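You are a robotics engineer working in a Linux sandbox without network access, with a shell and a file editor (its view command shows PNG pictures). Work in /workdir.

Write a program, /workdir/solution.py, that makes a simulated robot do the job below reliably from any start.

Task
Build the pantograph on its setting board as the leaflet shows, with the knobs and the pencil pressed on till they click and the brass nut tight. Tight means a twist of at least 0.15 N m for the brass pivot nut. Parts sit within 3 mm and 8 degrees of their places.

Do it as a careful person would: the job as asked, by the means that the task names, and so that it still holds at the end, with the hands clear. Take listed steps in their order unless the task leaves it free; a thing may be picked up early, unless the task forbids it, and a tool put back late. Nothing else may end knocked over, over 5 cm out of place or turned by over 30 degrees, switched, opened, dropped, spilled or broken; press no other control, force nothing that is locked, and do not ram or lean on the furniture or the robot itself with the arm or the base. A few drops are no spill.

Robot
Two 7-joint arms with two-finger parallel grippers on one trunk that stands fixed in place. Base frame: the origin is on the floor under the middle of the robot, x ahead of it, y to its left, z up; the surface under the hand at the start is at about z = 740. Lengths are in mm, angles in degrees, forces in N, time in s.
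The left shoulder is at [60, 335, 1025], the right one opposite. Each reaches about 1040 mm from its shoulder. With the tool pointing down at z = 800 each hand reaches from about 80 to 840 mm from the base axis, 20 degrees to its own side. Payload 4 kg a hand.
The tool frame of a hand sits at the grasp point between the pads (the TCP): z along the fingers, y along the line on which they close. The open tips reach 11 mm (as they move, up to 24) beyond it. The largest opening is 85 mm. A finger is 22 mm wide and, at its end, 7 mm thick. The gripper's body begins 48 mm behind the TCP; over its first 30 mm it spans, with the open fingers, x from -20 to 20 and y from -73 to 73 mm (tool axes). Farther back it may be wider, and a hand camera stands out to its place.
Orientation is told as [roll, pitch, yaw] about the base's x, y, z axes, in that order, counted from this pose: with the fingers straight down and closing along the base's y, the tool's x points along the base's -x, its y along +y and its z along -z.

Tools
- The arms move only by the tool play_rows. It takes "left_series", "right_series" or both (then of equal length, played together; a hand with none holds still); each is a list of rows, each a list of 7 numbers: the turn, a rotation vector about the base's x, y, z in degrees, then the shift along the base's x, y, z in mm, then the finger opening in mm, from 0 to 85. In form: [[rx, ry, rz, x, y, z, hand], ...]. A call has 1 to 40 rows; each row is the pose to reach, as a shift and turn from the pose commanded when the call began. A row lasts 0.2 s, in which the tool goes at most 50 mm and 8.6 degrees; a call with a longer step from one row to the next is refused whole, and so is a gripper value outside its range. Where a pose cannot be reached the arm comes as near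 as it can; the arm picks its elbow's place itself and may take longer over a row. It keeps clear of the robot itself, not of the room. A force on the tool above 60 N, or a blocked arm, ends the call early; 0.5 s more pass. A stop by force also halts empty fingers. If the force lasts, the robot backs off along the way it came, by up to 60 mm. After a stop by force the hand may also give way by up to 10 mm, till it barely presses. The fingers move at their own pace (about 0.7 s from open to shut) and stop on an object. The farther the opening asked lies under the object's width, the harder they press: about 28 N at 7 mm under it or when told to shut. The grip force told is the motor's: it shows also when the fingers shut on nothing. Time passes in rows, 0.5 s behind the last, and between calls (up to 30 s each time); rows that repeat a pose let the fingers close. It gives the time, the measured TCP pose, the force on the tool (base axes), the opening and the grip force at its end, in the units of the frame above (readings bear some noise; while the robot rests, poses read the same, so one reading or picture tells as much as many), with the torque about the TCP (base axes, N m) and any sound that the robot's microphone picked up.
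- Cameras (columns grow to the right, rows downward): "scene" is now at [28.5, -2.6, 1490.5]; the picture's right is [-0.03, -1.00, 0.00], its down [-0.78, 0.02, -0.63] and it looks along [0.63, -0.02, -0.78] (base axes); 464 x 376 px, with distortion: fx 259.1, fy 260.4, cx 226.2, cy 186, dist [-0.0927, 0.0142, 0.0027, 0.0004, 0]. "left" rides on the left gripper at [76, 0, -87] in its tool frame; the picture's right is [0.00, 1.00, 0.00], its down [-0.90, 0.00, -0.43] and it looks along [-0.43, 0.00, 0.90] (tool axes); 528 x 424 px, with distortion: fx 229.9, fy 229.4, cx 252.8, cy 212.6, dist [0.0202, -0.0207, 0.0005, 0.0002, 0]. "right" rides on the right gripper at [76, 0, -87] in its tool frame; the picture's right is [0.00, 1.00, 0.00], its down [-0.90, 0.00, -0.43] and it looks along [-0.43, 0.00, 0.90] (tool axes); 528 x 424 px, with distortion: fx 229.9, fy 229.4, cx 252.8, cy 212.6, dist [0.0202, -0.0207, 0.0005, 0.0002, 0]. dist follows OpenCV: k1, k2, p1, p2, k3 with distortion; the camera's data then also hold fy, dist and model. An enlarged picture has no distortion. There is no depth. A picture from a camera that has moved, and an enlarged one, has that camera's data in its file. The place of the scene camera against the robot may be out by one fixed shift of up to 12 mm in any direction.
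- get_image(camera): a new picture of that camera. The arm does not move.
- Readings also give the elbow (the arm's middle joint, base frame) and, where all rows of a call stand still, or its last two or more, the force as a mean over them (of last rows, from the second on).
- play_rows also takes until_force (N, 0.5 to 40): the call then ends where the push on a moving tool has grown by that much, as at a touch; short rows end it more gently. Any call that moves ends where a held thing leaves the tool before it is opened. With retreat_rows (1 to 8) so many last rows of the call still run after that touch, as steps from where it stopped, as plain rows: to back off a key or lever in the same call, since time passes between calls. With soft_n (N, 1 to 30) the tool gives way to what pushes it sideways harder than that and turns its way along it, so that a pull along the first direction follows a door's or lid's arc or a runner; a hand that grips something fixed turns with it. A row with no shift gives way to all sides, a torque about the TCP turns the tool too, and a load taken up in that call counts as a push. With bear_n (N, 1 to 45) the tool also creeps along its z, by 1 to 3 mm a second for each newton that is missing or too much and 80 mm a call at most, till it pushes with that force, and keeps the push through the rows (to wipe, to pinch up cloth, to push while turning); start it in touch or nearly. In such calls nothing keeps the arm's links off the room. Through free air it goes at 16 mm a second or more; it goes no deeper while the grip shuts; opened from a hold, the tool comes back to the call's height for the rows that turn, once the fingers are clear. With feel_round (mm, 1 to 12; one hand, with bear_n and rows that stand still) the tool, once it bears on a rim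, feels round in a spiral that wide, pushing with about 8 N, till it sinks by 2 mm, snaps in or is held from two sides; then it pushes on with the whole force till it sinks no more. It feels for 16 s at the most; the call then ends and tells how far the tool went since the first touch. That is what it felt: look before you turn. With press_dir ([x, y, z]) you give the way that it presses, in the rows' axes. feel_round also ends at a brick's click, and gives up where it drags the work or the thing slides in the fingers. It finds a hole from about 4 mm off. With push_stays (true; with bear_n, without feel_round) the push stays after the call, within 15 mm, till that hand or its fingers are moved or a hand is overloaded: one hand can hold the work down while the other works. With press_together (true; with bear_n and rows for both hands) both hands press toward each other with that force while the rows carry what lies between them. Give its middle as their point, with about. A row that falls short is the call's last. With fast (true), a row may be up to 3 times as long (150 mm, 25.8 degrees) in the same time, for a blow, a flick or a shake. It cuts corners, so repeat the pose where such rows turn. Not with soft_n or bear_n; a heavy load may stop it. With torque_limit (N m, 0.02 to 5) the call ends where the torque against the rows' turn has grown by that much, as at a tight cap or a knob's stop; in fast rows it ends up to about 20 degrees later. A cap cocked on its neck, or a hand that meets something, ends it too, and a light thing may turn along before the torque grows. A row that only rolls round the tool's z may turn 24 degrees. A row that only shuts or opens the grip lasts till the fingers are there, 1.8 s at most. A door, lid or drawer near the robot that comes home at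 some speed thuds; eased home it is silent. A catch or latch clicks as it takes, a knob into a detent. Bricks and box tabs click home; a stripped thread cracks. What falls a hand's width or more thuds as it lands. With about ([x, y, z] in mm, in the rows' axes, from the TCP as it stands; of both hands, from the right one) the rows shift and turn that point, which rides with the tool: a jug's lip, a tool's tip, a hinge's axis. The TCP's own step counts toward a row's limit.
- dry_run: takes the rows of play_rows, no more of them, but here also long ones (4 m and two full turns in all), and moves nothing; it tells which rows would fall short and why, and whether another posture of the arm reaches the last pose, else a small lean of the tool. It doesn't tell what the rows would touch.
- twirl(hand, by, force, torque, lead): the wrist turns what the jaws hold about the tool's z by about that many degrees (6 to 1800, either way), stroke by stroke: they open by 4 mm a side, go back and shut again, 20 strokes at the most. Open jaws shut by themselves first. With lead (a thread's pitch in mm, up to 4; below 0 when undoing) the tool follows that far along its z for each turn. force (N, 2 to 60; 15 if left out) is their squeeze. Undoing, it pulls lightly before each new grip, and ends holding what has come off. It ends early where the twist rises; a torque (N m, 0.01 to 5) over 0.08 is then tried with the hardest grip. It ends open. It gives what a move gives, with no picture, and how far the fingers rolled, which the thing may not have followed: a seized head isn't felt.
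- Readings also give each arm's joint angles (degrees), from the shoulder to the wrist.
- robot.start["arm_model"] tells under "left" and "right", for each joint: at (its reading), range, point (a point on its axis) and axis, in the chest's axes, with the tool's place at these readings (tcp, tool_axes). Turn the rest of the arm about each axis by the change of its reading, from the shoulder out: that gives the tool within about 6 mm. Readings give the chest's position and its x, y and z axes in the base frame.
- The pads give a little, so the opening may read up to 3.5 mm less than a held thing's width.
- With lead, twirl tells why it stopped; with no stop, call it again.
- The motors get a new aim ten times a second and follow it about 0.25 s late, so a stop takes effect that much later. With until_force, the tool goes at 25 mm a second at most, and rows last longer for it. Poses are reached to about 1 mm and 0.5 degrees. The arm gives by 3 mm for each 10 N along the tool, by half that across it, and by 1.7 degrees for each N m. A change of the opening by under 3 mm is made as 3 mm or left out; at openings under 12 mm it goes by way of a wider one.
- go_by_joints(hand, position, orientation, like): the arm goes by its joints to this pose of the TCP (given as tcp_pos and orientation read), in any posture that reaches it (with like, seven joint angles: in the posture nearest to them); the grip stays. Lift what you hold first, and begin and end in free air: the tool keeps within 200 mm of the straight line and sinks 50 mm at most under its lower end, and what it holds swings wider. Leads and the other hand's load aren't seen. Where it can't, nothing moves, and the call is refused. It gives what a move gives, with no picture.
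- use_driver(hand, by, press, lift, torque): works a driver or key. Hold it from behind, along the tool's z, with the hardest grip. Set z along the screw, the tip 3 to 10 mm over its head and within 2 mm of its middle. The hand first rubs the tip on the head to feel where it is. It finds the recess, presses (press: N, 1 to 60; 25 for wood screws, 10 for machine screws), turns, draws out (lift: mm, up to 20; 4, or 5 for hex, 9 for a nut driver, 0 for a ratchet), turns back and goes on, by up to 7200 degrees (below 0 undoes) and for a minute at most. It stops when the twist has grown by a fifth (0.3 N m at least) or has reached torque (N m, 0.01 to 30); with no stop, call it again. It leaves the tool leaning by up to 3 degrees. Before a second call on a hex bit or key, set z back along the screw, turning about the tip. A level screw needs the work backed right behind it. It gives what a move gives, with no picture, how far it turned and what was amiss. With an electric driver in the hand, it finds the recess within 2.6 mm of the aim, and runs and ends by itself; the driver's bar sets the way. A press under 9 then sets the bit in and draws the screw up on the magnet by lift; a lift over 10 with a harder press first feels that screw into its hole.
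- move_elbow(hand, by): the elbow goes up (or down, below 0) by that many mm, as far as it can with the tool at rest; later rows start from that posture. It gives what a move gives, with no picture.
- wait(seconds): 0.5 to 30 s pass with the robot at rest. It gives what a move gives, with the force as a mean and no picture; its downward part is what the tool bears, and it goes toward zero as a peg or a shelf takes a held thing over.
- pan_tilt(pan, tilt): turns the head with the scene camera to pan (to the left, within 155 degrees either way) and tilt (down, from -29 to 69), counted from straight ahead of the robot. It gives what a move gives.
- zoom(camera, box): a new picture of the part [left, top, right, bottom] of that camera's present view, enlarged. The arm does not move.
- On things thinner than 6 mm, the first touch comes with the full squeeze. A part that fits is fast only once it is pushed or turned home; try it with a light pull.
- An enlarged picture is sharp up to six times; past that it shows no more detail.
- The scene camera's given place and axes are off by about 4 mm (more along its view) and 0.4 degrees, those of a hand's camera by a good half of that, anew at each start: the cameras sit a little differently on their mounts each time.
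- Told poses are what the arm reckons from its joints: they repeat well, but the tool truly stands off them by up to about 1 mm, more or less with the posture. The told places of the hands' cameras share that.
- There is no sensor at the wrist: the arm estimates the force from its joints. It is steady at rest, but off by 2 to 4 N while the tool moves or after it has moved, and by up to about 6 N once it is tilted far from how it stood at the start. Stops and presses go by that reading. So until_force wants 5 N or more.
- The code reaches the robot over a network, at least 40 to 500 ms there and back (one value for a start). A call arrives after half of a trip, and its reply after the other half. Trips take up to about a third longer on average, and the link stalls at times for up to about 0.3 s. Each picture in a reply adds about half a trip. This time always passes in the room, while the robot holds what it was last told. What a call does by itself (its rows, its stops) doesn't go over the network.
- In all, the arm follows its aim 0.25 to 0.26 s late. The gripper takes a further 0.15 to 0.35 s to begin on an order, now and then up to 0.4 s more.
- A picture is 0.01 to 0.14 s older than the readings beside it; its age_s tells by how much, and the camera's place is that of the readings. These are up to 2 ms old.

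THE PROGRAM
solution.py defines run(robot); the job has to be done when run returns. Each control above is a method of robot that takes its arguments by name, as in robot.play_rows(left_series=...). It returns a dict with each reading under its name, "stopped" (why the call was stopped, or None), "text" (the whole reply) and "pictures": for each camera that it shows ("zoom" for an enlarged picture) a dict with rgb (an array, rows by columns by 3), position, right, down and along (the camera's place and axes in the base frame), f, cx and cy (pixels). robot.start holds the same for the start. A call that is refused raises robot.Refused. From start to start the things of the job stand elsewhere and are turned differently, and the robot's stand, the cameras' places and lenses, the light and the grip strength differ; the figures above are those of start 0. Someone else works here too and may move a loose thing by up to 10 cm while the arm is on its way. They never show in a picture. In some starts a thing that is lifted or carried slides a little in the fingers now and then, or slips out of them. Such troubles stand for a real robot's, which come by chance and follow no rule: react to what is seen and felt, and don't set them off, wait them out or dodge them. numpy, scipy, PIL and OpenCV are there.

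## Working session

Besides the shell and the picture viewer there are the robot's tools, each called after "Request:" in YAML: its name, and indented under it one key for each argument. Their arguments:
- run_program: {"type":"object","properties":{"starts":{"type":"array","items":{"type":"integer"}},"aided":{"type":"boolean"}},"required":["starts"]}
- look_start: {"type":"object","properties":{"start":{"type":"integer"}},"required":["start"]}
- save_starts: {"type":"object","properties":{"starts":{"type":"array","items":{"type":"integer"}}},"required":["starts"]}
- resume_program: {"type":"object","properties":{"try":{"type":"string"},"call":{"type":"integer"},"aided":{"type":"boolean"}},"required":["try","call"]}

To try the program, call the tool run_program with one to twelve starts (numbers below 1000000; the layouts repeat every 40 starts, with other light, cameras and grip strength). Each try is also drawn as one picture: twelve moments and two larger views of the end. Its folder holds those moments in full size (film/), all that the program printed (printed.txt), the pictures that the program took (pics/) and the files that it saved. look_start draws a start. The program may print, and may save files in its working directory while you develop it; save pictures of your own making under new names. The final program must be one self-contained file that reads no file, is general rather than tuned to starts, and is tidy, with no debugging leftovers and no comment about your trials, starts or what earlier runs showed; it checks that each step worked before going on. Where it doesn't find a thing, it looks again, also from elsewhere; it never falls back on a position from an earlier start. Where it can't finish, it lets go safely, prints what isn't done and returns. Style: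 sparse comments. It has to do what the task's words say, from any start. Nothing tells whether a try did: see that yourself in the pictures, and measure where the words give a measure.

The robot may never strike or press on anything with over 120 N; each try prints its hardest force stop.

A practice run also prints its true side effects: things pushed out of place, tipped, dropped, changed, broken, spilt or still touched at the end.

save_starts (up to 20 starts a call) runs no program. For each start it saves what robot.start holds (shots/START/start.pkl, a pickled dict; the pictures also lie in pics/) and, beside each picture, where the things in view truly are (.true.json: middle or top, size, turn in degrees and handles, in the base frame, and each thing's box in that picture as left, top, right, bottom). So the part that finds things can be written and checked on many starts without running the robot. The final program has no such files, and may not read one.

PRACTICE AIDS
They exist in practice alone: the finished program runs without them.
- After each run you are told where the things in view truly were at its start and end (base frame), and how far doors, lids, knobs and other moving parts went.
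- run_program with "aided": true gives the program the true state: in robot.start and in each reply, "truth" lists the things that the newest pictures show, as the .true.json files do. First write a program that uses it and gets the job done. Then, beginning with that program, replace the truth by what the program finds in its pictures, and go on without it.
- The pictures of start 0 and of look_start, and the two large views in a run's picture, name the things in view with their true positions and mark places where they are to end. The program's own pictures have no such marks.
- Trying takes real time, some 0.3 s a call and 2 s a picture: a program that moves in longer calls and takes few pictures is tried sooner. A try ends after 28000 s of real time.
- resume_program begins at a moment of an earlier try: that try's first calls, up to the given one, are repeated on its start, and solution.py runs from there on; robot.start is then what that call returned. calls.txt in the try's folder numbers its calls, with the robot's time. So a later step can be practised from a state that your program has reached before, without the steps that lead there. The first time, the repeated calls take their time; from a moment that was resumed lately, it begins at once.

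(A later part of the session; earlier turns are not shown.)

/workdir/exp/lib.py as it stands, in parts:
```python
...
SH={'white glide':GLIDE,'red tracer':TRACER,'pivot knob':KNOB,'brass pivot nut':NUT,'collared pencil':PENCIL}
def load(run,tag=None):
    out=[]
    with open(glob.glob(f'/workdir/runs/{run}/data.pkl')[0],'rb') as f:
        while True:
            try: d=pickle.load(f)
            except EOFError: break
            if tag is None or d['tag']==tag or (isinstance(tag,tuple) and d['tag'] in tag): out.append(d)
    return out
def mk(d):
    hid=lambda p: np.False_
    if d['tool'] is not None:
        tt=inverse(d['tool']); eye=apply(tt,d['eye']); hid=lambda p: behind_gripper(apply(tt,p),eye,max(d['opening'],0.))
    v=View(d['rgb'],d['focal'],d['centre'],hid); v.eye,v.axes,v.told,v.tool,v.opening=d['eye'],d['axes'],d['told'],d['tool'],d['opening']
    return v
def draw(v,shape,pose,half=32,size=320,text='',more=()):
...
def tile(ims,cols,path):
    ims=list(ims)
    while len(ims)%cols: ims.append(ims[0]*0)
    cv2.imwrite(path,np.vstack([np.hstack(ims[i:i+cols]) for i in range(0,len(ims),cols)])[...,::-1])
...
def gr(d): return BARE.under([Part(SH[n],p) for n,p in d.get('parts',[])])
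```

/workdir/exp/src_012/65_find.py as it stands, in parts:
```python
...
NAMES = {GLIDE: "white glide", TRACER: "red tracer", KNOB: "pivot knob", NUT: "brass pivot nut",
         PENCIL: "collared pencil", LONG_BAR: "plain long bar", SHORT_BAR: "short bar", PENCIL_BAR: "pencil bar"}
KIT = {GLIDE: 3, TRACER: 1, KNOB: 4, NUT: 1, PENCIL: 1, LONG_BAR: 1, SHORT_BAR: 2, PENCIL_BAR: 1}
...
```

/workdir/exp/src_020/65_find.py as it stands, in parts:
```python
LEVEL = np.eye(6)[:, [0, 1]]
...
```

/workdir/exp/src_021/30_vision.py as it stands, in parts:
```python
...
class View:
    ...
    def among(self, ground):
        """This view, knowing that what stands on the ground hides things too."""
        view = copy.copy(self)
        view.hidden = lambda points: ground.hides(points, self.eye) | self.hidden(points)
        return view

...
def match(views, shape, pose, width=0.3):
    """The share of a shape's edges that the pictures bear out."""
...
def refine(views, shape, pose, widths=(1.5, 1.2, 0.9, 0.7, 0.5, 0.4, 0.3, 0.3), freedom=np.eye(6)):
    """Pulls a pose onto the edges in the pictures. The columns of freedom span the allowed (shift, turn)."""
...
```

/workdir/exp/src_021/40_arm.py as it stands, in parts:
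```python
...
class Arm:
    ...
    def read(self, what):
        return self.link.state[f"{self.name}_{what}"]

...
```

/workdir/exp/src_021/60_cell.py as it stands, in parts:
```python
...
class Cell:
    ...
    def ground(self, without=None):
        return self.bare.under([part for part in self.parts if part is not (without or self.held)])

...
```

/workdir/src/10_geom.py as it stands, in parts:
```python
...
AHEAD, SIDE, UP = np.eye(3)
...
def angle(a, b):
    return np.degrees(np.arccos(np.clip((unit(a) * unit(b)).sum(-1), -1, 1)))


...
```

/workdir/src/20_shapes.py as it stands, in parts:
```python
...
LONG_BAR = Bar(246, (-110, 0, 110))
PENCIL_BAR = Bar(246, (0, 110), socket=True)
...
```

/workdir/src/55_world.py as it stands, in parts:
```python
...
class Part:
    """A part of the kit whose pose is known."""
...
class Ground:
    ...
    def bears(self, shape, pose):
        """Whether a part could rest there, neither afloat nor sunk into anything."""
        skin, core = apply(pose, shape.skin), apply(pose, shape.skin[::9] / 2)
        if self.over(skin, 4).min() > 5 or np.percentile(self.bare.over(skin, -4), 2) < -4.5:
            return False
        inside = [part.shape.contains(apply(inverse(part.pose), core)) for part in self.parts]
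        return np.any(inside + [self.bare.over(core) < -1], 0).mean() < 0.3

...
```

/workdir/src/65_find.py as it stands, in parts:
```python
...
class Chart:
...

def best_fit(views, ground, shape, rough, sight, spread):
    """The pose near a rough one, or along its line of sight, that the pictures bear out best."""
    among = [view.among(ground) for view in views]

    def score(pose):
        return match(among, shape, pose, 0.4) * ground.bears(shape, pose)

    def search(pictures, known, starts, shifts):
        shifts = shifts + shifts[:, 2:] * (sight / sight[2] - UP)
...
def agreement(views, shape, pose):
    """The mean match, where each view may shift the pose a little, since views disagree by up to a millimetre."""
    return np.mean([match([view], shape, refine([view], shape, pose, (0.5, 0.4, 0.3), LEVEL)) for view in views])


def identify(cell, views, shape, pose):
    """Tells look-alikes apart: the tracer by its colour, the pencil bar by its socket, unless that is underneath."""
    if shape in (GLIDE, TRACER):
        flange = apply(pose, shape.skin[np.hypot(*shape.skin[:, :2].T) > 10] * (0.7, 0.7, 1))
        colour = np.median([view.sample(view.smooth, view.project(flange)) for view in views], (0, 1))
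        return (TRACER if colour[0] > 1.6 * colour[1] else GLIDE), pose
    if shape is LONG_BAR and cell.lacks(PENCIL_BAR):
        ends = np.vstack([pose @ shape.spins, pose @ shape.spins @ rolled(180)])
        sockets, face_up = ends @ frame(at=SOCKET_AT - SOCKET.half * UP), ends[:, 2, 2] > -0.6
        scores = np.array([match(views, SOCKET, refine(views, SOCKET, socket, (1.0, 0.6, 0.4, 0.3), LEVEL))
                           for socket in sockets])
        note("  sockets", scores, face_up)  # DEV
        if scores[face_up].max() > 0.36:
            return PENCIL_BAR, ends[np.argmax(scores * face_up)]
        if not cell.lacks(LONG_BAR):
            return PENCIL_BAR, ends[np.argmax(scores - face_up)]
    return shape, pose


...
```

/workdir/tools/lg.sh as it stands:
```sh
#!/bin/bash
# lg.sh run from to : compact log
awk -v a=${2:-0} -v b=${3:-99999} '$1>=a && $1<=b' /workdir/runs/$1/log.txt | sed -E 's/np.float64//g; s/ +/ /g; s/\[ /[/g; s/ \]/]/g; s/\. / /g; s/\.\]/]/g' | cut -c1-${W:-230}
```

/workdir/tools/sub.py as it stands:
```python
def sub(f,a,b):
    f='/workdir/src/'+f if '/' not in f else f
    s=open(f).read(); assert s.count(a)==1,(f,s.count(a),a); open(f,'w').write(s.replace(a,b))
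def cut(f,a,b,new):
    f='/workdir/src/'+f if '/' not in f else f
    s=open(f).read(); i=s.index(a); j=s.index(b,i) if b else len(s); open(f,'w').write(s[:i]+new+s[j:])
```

```bash
cd /workdir && for s in 11 5 6 7 8 9; do echo "--- $s"; t=$(grep "SABOTAGE" runs/022_start$s/log.txt | head -1| awk '{print $1}'); W=400 tools/lg.sh 022_start$s $t | grep -E "SABOT|TROUBLE|==|taken|felt round|doubtful" | grep -v "TROUBLE sabo" | sed -E 's/ price [0-9.]+//; s/ w [0-9.]+ .*//; s/SABOTAGE.*/SAB/; s/pick.* to /to /; s/\.[0-9]+//g; s/ #[0-9]+//' | grep -v "mount.*part \[-2[45] -?2[29][0-9] -[78]\] 0" -E | cut -c1-110; done
```

```text
--- 11
 338 SAB
 378 == the plain long bar mount left part [-25 112 4] 0 to [14 70 16] 0
 410 SAB
 432 == the lower short bar mount left part [-25 289 -7] 0 to [-27 -35 16] 0
 469 SAB
 486 == short bar move left part [-40 2 27] 85 to [-25 290 -1] 48
 525 == the upper short bar mount left part [-25 282 -7] 0 to [-27 35 24] 0
 562 SAB
 575 == pencil bar move right part [-18 -216 -7] 114 to [-25 -225 -1] 56
 601 == the pencil bar mount right part [-21 -219 -8] 0 to [14 -70 24] 0
 615 SAB
 627 == the pencil bar mount right part [22 -119 4] 0 to [14 -70 24] 0
--- 5
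 265 SAB
 281 == the plain long bar mount left part [-29 57 4] 0 to [14 70 16] 0
 300 == the lower short bar mount left part [-24 289 -7] 0 to [-27 -35 16] 0
 313 SAB
 355 == the upper short bar mount right part [-43 18 4] 0 to [-27 35 24] 0
 362 SAB
 376 == the upper short bar mount right part [-37 22 4] 0 to [-27 35 24] 0
 404 SAB
--- 6
 272 SAB
 284 == the lower short bar mount right part [-24 -289 -7] 0 to [-27 -35 16] 0
 305 SAB
 372 == short bar move right part [-38 -100 9] 90 to [-25 -290 -1] 48
 406 == the upper short bar mount right part [-22 -297 -7] 0 to [-27 35 24] 0
 418 SAB
 440 == the upper short bar mount right part [-25 -289 -7] 0 to [-27 35 24] 0
 459 == drag pencil bar right [-23 -221 -11] 155 tool [-23 -221 20] [0 0 -165] by [48 -0 0]
 483 == the pencil bar mount right part [-7 -224 -8] 0 to [14 -70 24] 0
 498 SAB
 511 == the pencil bar mount right part [-21 -234 -10] 2 to [14 -70 24] 0
 527 SAB
 549 == the pencil bar mount right part [-30 -225 -7] 0 to [14 -70 24] 0
--- 7
 325 SAB
 338 == plain long bar move left part [-14 234 -8] 71 to [-25 225 1] 48
 346 TROUBLE the plain long bar has moved
 350 == the plain long bar mount left part [-21 252 -8] 16 to [14 70 16] 0
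 369 == the lower short bar mount right part [-25 -289 -7] 0 to [-27 -35 16] 0
 387 SAB
 447 SAB
 511 SAB
 525 == pencil bar move right part [0 -215 -10] 89 to [-25 -225 0] 40
 550 == pencil bar move right part [-52 -235 -9] 109 to [-25 -225 -1] 56
 557 TROUBLE the pencil bar has moved
 561 == pencil bar move right part [-57 -232 -6] 180 to [-60 0 210] 90
 587 taken 19 [-0 -0 0] [0 3 1] [-1 -4 -6]
 644 SAB
 659 == the pencil bar mount right part [11 45 32] 12 to [14 -70 24] 0
--- 8
 359 SAB
 376 == the plain long bar mount left part [-19 154 4] 0 to [14 70 16] 0
 424 SAB
 496 == the lower short bar mount left part [-25 289 -7] 0 to [-27 -35 16] 0
 527 == the upper short bar mount right part [-24 -217 0] 0 to [-27 35 24] 0
 546 SAB
 562 == the upper short bar mount right part [-16 -168 3] 0 to [-27 35 24] 0
 604 SAB
 649 SAB
--- 9
 291 SAB
 335 == the plain long bar mount left part [-2 237 -10] 2 to [14 70 16] 0
 354 == the lower short bar mount left part [-25 289 -7] 0 to [-27 -35 16] 0
 368 SAB
 415 == the upper short bar mount right part [-25 -289 -8] 0 to [-27 35 24] 0
 433 SAB
 477 == pencil bar move right part [-25 -224 -7] 0 to [-25 -225 -8] 0
 500 == drag short bar right [-39 -188 -12] 21 tool [-43 -191 18] [0 0 -165] by [-89 -3 0]
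 542 == the upper short bar mount right part [-93 -257 -3] 10 to [-27 35 24] 0
 549 TROUBLE the short bar has moved
 579 == the upper short bar mount right part [-74 -314 -15] 0 to [-27 35 24] 0
 612 SAB
 658 == the pencil bar mount right part [-32 -231 -11] 2 to [14 -70 24] 0
 673 SAB
 686 == the pencil bar mount right part [10 -152 4] 0 to [14 -70 24] 0
```

```bash
cd /workdir && W=160 tools/lg.sh 022_start6 425 484 | grep -E "examine|wider|sockets|TROUBLE|SAB|likely|doubt|drag|glance"; echo; W=160 tools/lg.sh 022_start7 325 351 | grep -E "examine|wider|sockets|TROUBLE|SAB|likely|doubt|glance";  W=160 tools/lg.sh 022_start7 511 625 | grep -E "examine|wider|sockets|TROUBLE|SAB|likely|doubt|glance|hand|set down|revised|taken"; python3 - <<'EOF'
exec(open('/workdir/exp/lib.py').read())
ims=[]
for run,ts in (('022_start2',(470.1,)),('022_start6',(459,)),('022_start7',(338,550,561)),('022_start10',(437.9,))):
    D=load(run,'examine')
    for t in ts:
        d=min(D,key=lambda d:abs(d['time']-t))
        for v in d['views']:
            ims.append(draw(mk(v),SH[d['shape']],d['pose'],SH[d['shape']].reach+20,480,f"{run} {d['time']:.0f} {d['score']:.2f}"))
tile(ims,4,'/workdir/view/a.png')
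EOF
```

```text
 436.4 #273 TROUBLE sabotage
 440.5 #277 examine short bar [-24.89 -289.49 -7.8] -> [-25.19 -289.68 -7.96] tilt 0.0 score 0.73
 443.7 #279 glance [0.19 0.22 0] [0 0 -0.02] score 0.64
 459.1 #291 glance [-0.49 -0.48 -2.26] [-0.66 1.5 -0.17] score 0.66
 459.1 #291 drags [(97, [48.0, -0.0]), (97, [42.0, 24.0]), (97, [-42.0, 24.0]), (97, [-24.0, -42.0]), (97, [-0.0, -48.0])]
 459.1 #291 == drag pencil bar right [-23.71 -221.52 -11.87] 155.23 tool [-23.71 -221.52 20.3] [0 0 -165] by [48 -0.06 0]
 478.1 #297 dragged [47.55 0.44 -0.55] [-2.6 2.4 6.5]
 483.4 #302 sockets [0.11 0.14 0.22 0.09] [True True True True]
 483.4 #302 examine pencil bar [23.84 -221.09 -11.87] -> [15.68 -227.94 -11.28] tilt 110.44 score 0.45
 483.4 #302 sockets [0.69 0.05 0.08 0.07] [True True False False]
 483.4 #302 wider pencil bar [23.84 -221.09 -11.87] -> [-7.31 -224.69 -8.02] tilt 0.0 score 0.56

 325.3 #181 SABOTAGE the plain long bar [-49.1 201.92 113.44] [-50.6 0.2 173.65]
 333.5 #187 TROUBLE sabotage
 338.4 #191 examine plain long bar [-15.66 211.25 -10] -> [-14.23 234.47 -8.63] tilt 71.64 score 0.49
 344.1 #193 glance [2.64 -1.75 0] [0 -0 -0.03] score 0.23
 346.5 #195 TROUBLE the plain long bar has moved
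 350.6 #199 examine plain long bar [-14.23 234.47 -8.63] -> [-21.12 252 -8.7] tilt 16.76 score 0.79
 511.9 #304 SABOTAGE the pencil bar [-62.06 -200.3 115.04] [68.4 -9.8 -171.83]
 519.9 #310 TROUBLE sabotage
 525.0 #314 sockets [0.14 0.08 0.15 0.04] [True True True True]
 525.0 #314 examine pencil bar [-13.42 -202.39 -10] -> [0.48 -215.42 -10.21] tilt 89.9 score 0.54
 529.7 #316 glance [-0.06 -0.05 0] [-0 -0 -0.06] score 0.63
 537.4 #321 in hand [0.04 -0.23 -3.66] -2.07 score 0.66 0.72 width 7.9
 540.2 #323 set down [0.18 -0.45 0.57] [1.2 -2.3 -4.1]
 550.0 #331 sockets [0.19 0.23 0.28 0.24] [True True True True]
 550.0 #331 examine pencil bar [-24.92 -225.44 1.56] -> [-52.99 -235.86 -9.93] tilt 109.87 score 0.55
 555.3 #333 glance [-0.57 -0.26 0] [-0 0 -0.02] score 0.2
 557.6 #335 TROUBLE the pencil bar has moved
 561.8 #339 sockets [0.16 0.09 0.12 0.09] [True True False False]
 561.8 #339 examine pencil bar [-52.99 -235.86 -9.93] -> [-57.16 -232.77 -6.36] tilt 180.0 score 0.51
 565.2 #341 glance [-0.74 -0.08 0] [-0 -0 -0.1] score 0.63
 574.2 #346 in hand [-0.94 0.39 0.64] -0.62 score 0.56 0.56 width 19.9
 587.4 #349 taken 19.9 [-0.17 -0.15 0.1] [0.5 3.8 1.4] [-1.2 -4.7 -6.9]
 597.9 #353 revised [0.38 -29.21 -0.19] [-25 225 -4.5] 0.0
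 602.9 #355 in hand [1.59 0.07 1.19] 0.67 score 0.64 0.4 width 19.9
 605.7 #357 set down [0.39 -0.03 -0.01] [1.1 0.2 1.8]
 617.3 #365 sockets [0.74 0.1 0.12 0.11] [True True False False]
 617.3 #365 examine pencil bar [-24.64 225.08 -4.55] -> [-25.08 225.05 -8.13] tilt 0.0 score 0.76
```

View /workdir/view/a.png

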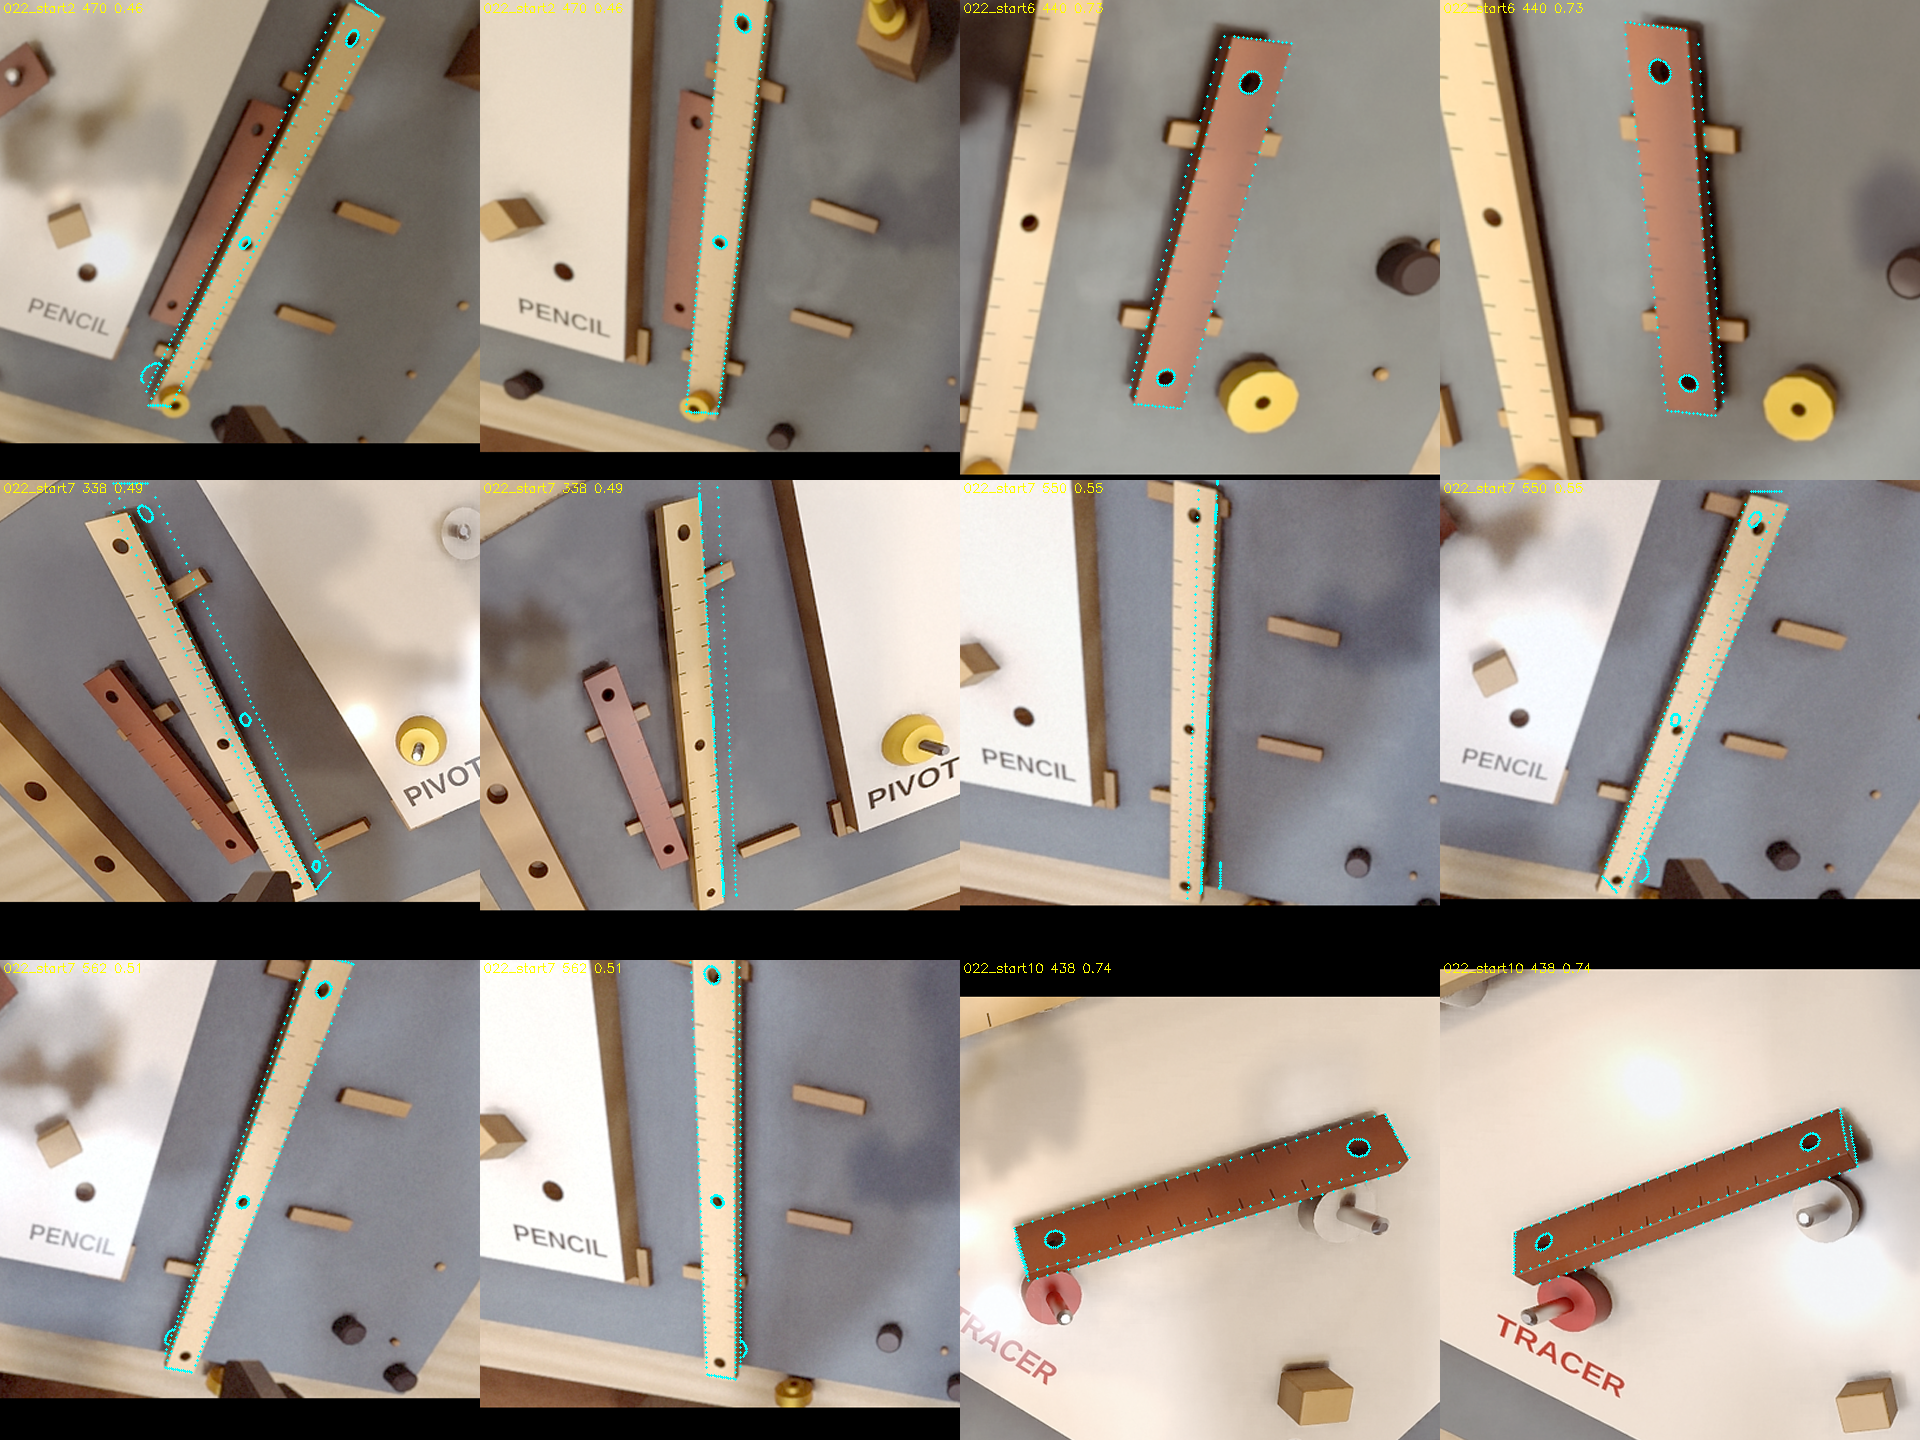

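```bash
cd /workdir && cat > exp/b2.py <<'EOF'
# bar fits: candidates of every stage with per-view scores
exec(open('/workdir/exp/lib.py').read())
np.set_printoptions(precision=2,suppress=True,linewidth=200)
def note(*a): pass
class C:
    def __init__(s,d): s.parts=[Part(SH[n],p) for n,p in d['parts']]
    def lacks(s,sh): return sum(p.shape is sh for p in s.parts)<KIT[sh]
out=[]
for run in sys.argv[2:]:
    for d in load(run,'examine'):
        sh=SH[d['shape']]
        if not isinstance(sh,Bar) or d['score']<0.36 or d['score']>0.72: continue
        V=[mk(v) for v in d['views']]; g=gr(d); m=LONG_BAR if sh is PENCIL_BAR else sh; t0=time.time(); A=[v.among(g) for v in V]
        per=lambda s,p: np.array([agreement([a],s,p) for a in A])
        s2,p=identify(C(d),V,m,best_fit(V,g,m,d['rough'],d['sight'],16)); s=float(agreement(A,s2,p)*g.bears(s2,p))
        same=np.linalg.norm((p-d['pose'])[:3,3])<2 and angle(p[:3,2],d['pose'][:3,2])<5
        print(run,round(d['time']),d['shape'],'old',round(angle(d['pose'][:3,2],UP)),per(sh,d['pose']),'same' if same else f"NEW {NAMES[s2]} {round(angle(p[:3,2],UP))} {per(s2,p)} {(p-d['pose'])[:3,3].round()}",round(s,2),round(time.time()-t0,1),flush=True)
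        if not same and s>0.39: out+=[draw(v,s2,p,s2.reach+20,400,f"{run} {d['time']:.0f} {s:.2f}") for v in V]
if out: tile(out[:20],4,f'/workdir/view/{sys.argv[1]}.png')
EOF
python3 - <<'EOF'
exec(open('/workdir/tools/sub.py').read())
sub('65_find.py','''    def score(pose):
        return match(among, shape, pose, 0.4) * ground.bears(shape, pose)
''','''    def score(pose):
        return overall(shape, [match([view], shape, pose, 0.4) for view in among]) * ground.bears(shape, pose)
''')
sub('65_find.py','''def best_fit(''','''def overall(shape, scores):
    """One score from those of the views. A bar seen edge-on suits any straight line, so its worst view counts."""
    return np.min(scores) if isinstance(shape, Bar) else np.mean(scores)


def best_fit(''')
cut('65_find.py','''    """The mean match, where''','''def identify''','''    """The match where each view may shift the pose a little, since views disagree by up to a millimetre."""
    poses = [refine([view], shape, pose, (0.5, 0.4, 0.3), LEVEL) for view in views]
    return overall(shape, [match([view], shape, seen) for view, seen in zip(views, poses)])


''')
EOF
export OMP_NUM_THREADS=1; (python3 exp/b2.py a 022_start2 022_start6 022_start7 022_start5 > /tmp/a1.txt 2>&1 & python3 exp/b2.py b 022_start9 022_start11 022_start8 022_start10 021_start19 > /tmp/a2.txt 2>&1; wait); cat /tmp/a1.txt /tmp/a2.txt
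```

```text
022_start2 136 short bar old 0 [0.74 0.7 ] same 0.7 0.7
022_start2 159 pencil bar old 0 [0.57 0.55] same 0.55 2.4
022_start2 171 plain long bar old 0 [0.63 0.68] same 0.63 0.9
022_start2 338 plain long bar old 68 [0.25 0.75] NEW plain long bar 25 [0.41 0.56] [ -1.   3. -10.] 0.41 2.7
022_start2 351 plain long bar old 2 [0.63 0.64] same 0.63 1.0
022_start2 397 short bar old 9 [0.57 0.28] NEW short bar 3 [0.38 0.41] [-0. -6. -7.] 0.38 1.7
022_start2 470 pencil bar old 158 [0.34 0.58] NEW pencil bar 0 [0.54 0.57] [-0. -2.  2.] 0.54 2.3
022_start2 488 short bar old 2 [0.82 0.58] same 0.58 1.8
022_start2 499 short bar old 2 [0.83 0.58] same 0.58 1.8
022_start2 511 short bar old 2 [0.84 0.59] same 0.59 1.9
022_start2 524 short bar old 2 [0.83 0.59] same 0.59 1.9
022_start2 536 short bar old 2 [0.83 0.6 ] same 0.6 1.9
022_start6 127 pencil bar old 155 [0.64 0.41] NEW pencil bar 0 [0.6  0.58] [-1. -3.  4.] 0.58 2.4
022_start6 348 short bar old 91 [0.48 0.66] same 0.48 2.0
022_start6 406 short bar old 0 [0.69 0.74] same 0.69 0.7
022_start6 483 pencil bar old 0 [0.56 0.57] NEW pencil bar 155 [0.4  0.47] [26. -0.  4.] 0.4 2.6
022_start6 511 pencil bar old 3 [0.56 0.6 ] NEW pencil bar 118 [0.35 0.24] [-1.  9. 18.] 0.24 2.9
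022_start6 549 pencil bar old 0 [0.56 0.6 ] same 0.56 2.4
022_start7 133 pencil bar old 0 [0.65 0.61] same 0.61 2.4
022_start7 338 plain long bar old 72 [0.29 0.69] same 0.29 2.7
022_start7 525 pencil bar old 90 [0.52 0.55] same 0.52 2.6
022_start7 550 pencil bar old 110 [0.68 0.42] NEW pencil bar 156 [0.62 0.44] [1. 3. 7.] 0.44 2.7
022_start7 562 pencil bar old 180 [0.49 0.53] same 0.49 2.3
022_start7 660 pencil bar old 13 [0.54 0.55] same 0.54 2.7
022_start5 124 pencil bar old 0 [0.73 0.67] same 0.67 2.4
022_start9 133 plain long bar old 0 [0.63 0.7 ] same 0.63 1.0
022_start9 144 pencil bar old 0 [0.67 0.7 ] same 0.67 2.4
022_start9 305 plain long bar old 61 [0.62 0.14] NEW plain long bar 70 [0.24 0.23] [ -8. -24.  -9.] 0.23 2.8
022_start9 335 plain long bar old 2 [0.69 0.62] same 0.62 1.0
022_start9 451 short bar old 27 [0.62 0.25] NEW short bar 20 [0.34 0.29] [ -0.  -1. -10.] 0.29 1.8
022_start9 501 pencil bar old 0 [0.69 0.68] same 0.68 2.5
022_start9 554 short bar old 5 [0.22 0.59] NEW short bar 5 [0.27 0.29] [ -2.  57. -15.] 0.27 2.0
022_start9 580 short bar old 0 [0.7 0.7] same 0.7 0.7
022_start9 658 pencil bar old 2 [0.75 0.68] same 0.68 2.6
022_start11 125 plain long bar old 0 [0.78 0.63] same 0.63 2.4
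022_start11 135 pencil bar old 0 [0.72 0.65] same 0.65 2.4
022_start11 486 short bar old 86 [0.72 0.68] same 0.68 1.8
022_start11 576 pencil bar old 115 [0.28 0.79] NEW pencil bar 90 [0.66 0.59] [-9. -7. -2.] 0.59 2.7
022_start11 602 pencil bar old 0 [0.64 0.71] same 0.64 2.6
022_start8 169 pencil bar old 0 [0.65 0.61] same 0.61 2.4
022_start8 183 plain long bar old 0 [0.54 0.57] same 0.54 2.3
022_start8 377 plain long bar old 0 [0.68 0.76] same 0.68 1.0
022_start8 445 short bar old 68 [0.22 0.51] NEW short bar 23 [0.6  0.68] [ 15.   8. -17.] 0.6 1.9
022_start8 562 short bar old 0 [0.7  0.73] NEW short bar 58 [0.42 0.21] [-19.  12.  20.] 0.21 2.0
022_start8 635 pencil bar old 0 [0.62 0.68] same 0.62 2.2
022_start8 668 pencil bar old 0 [0.67 0.62] same 0.62 2.4
022_start10 143 plain long bar old 0 [0.63 0.75] same 0.63 0.9
022_start10 360 plain long bar old 0 [0.68 0.6 ] same 0.6 2.3
022_start10 388 plain long bar old 2 [0.65 0.67] same 0.65 0.9
021_start19 173 pencil bar old 0 [0.67 0.65] same 0.65 2.3
021_start19 185 plain long bar old 0 [0.58 0.71] same 0.57 2.3
021_start19 516 short bar old 3 [0.6  0.61] same 0.54 1.9
```

```bash
cd /workdir && python3 - <<'EOF'
exec(open('/workdir/exp/lib.py').read())
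ims=[]
for run,tag,ts in (('022_start7','examine',(525,)),('022_start11','examine',(576,)),('022_start7','hand',(537.4,574.2)),('022_start9','examine',(500.5,542))):
    D=load(run,tag)
    for t in ts:
        d=min(D,key=lambda d:abs(d['time']-t))
        for v in d['views']:
            ims.append(draw(mk(v),SH[d['shape']],d['pose'],SH[d['shape']].reach+35,480,f"{run} {d['time']:.0f} {d['score']:.2f}"))
tile(ims,4,'/workdir/view/a.png')
EOF
W=160 tools/lg.sh 022_start11 562 602 | grep -E "examine|wider|sockets|TROUBLE|SAB|likely|doubt|glance|hand|set down|revised|taken"
```

```text
 562.8 #335 SABOTAGE the pencil bar [-46.87 -201.19 115.44] [59.2 -9.8 -173.09]
 570.7 #341 TROUBLE sabotage
 575.8 #345 sockets [0.35 0.16 0.44 0.27] [True True True True]
 575.8 #345 examine pencil bar [-15.59 -209.01 -10] -> [-18.56 -216.82 -7.5] tilt 114.98 score 0.54
 581.2 #347 glance [1.92 1.37 0] [0 -0 -0.03] score 0.45
 589.1 #352 in hand [0.29 -0.54 -4.58] -2.36 score 0.69 0.76 width 8.1
 591.9 #354 set down [0.71 -0.66 0.54] [-0.6 -1 2.1]
 601.6 #362 sockets [0.71 0.08 0.11 0.08] [True True False False]
 601.6 #362 examine pencil bar [-24.36 -225.58 -0.8] -> [-21.33 -219.01 -8.14] tilt 0.0 score 0.68
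```

View /workdir/view/a.png

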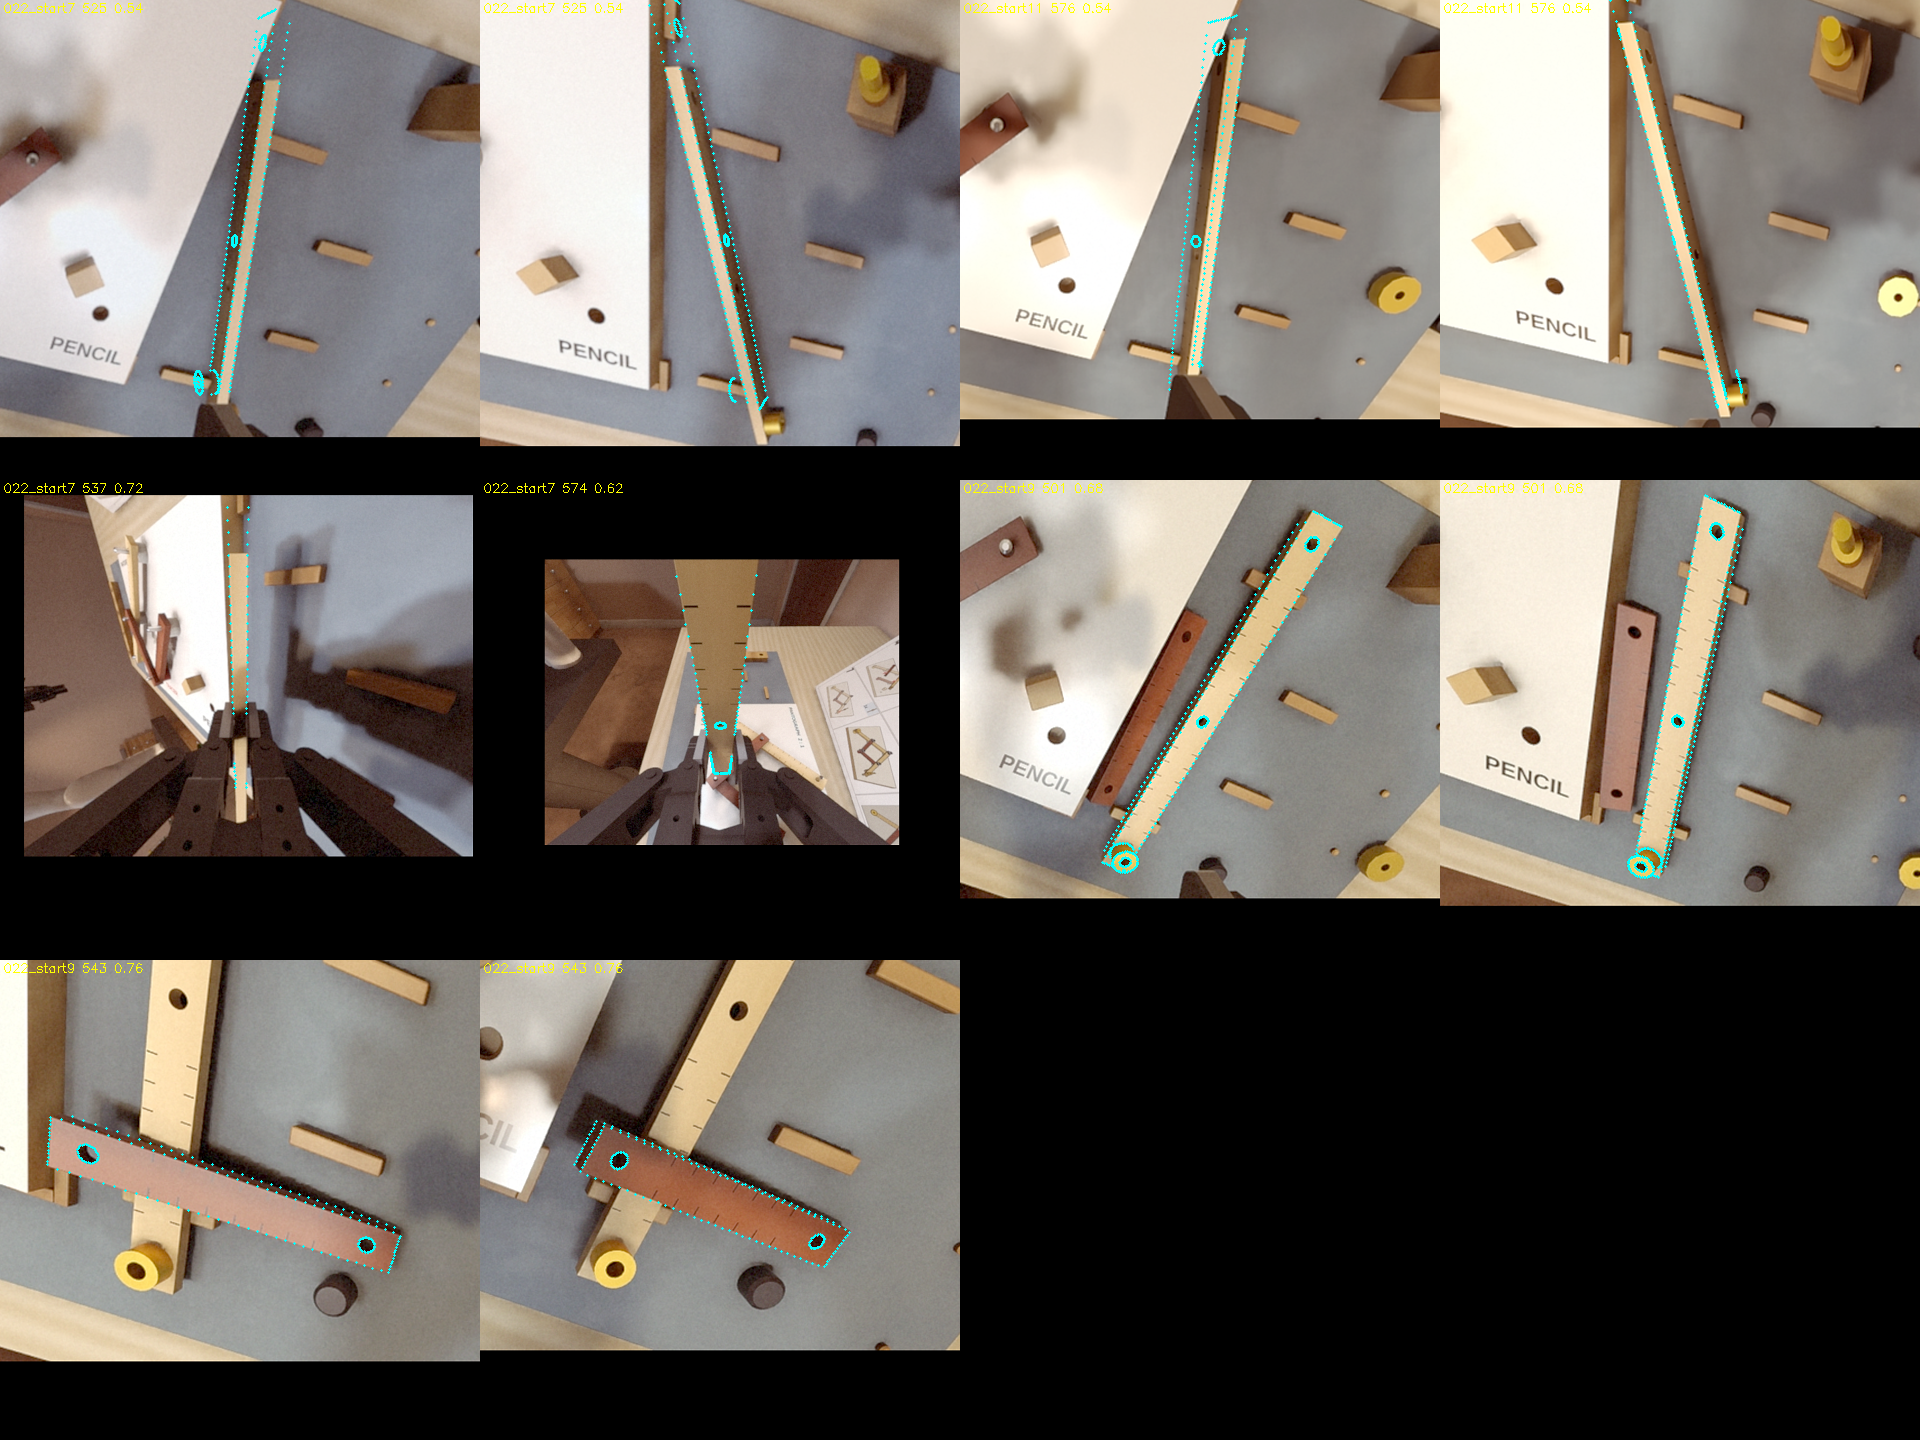

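```bash
cd /workdir && grep -h "==.* move " runs/01[789]_*/log.txt runs/02[01]_*/log.txt | sed -E 's/.*== (.*) move (left|right).* to \[ *([-0-9.]+) +([-0-9.]+) +([-0-9.]+) *\] ([0-9.]+).*/\1 \2 \3 \4 \5 \6/' | awk '{n=NF; printf "%s %s %d %d %d t%d\n",$1,$(n-4),$(n-3),$(n-2),$(n-1),$n}' | sort | uniq -c | sort -k1,1nr | awk '($5>-180 && $5<180)' | head -50
```

```text
      5 red left -50 80 10 t90
      5 the left -50 80 10 t90
      3 white left -10 120 10 t90
      3 white left -50 80 10 t90
      2 brass left -70 -70 9 t28
      2 the left -70 70 12 t28
      2 the right -70 -70 7 t0
      2 the right -70 70 13 t90
      1 brass right -70 -70 7 t0
      1 brass right -70 -70 9 t28
      1 brass right -80 -70 8 t15
      1 red left -50 50 10 t90
      1 red left 50 120 10 t90
      1 red right -50 50 10 t90
      1 the left -10 120 10 t90
      1 the left -70 70 10 t90
      1 the left 30 120 10 t90
      1 the left 50 120 10 t90
      1 the left 60 120 10 t90
      1 the left 70 120 10 t90
      1 the right -70 -70 9 t28
      1 the right -70 70 15 t104
      1 the right -80 -60 9 t28
      1 the right -80 -70 8 t15
      1 white left -40 80 10 t90
      1 white left -60 70 10 t90
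      1 white right -40 50 10 t90
      1 white right -70 70 10 t90
      1 white right 0 10 10 t90
```

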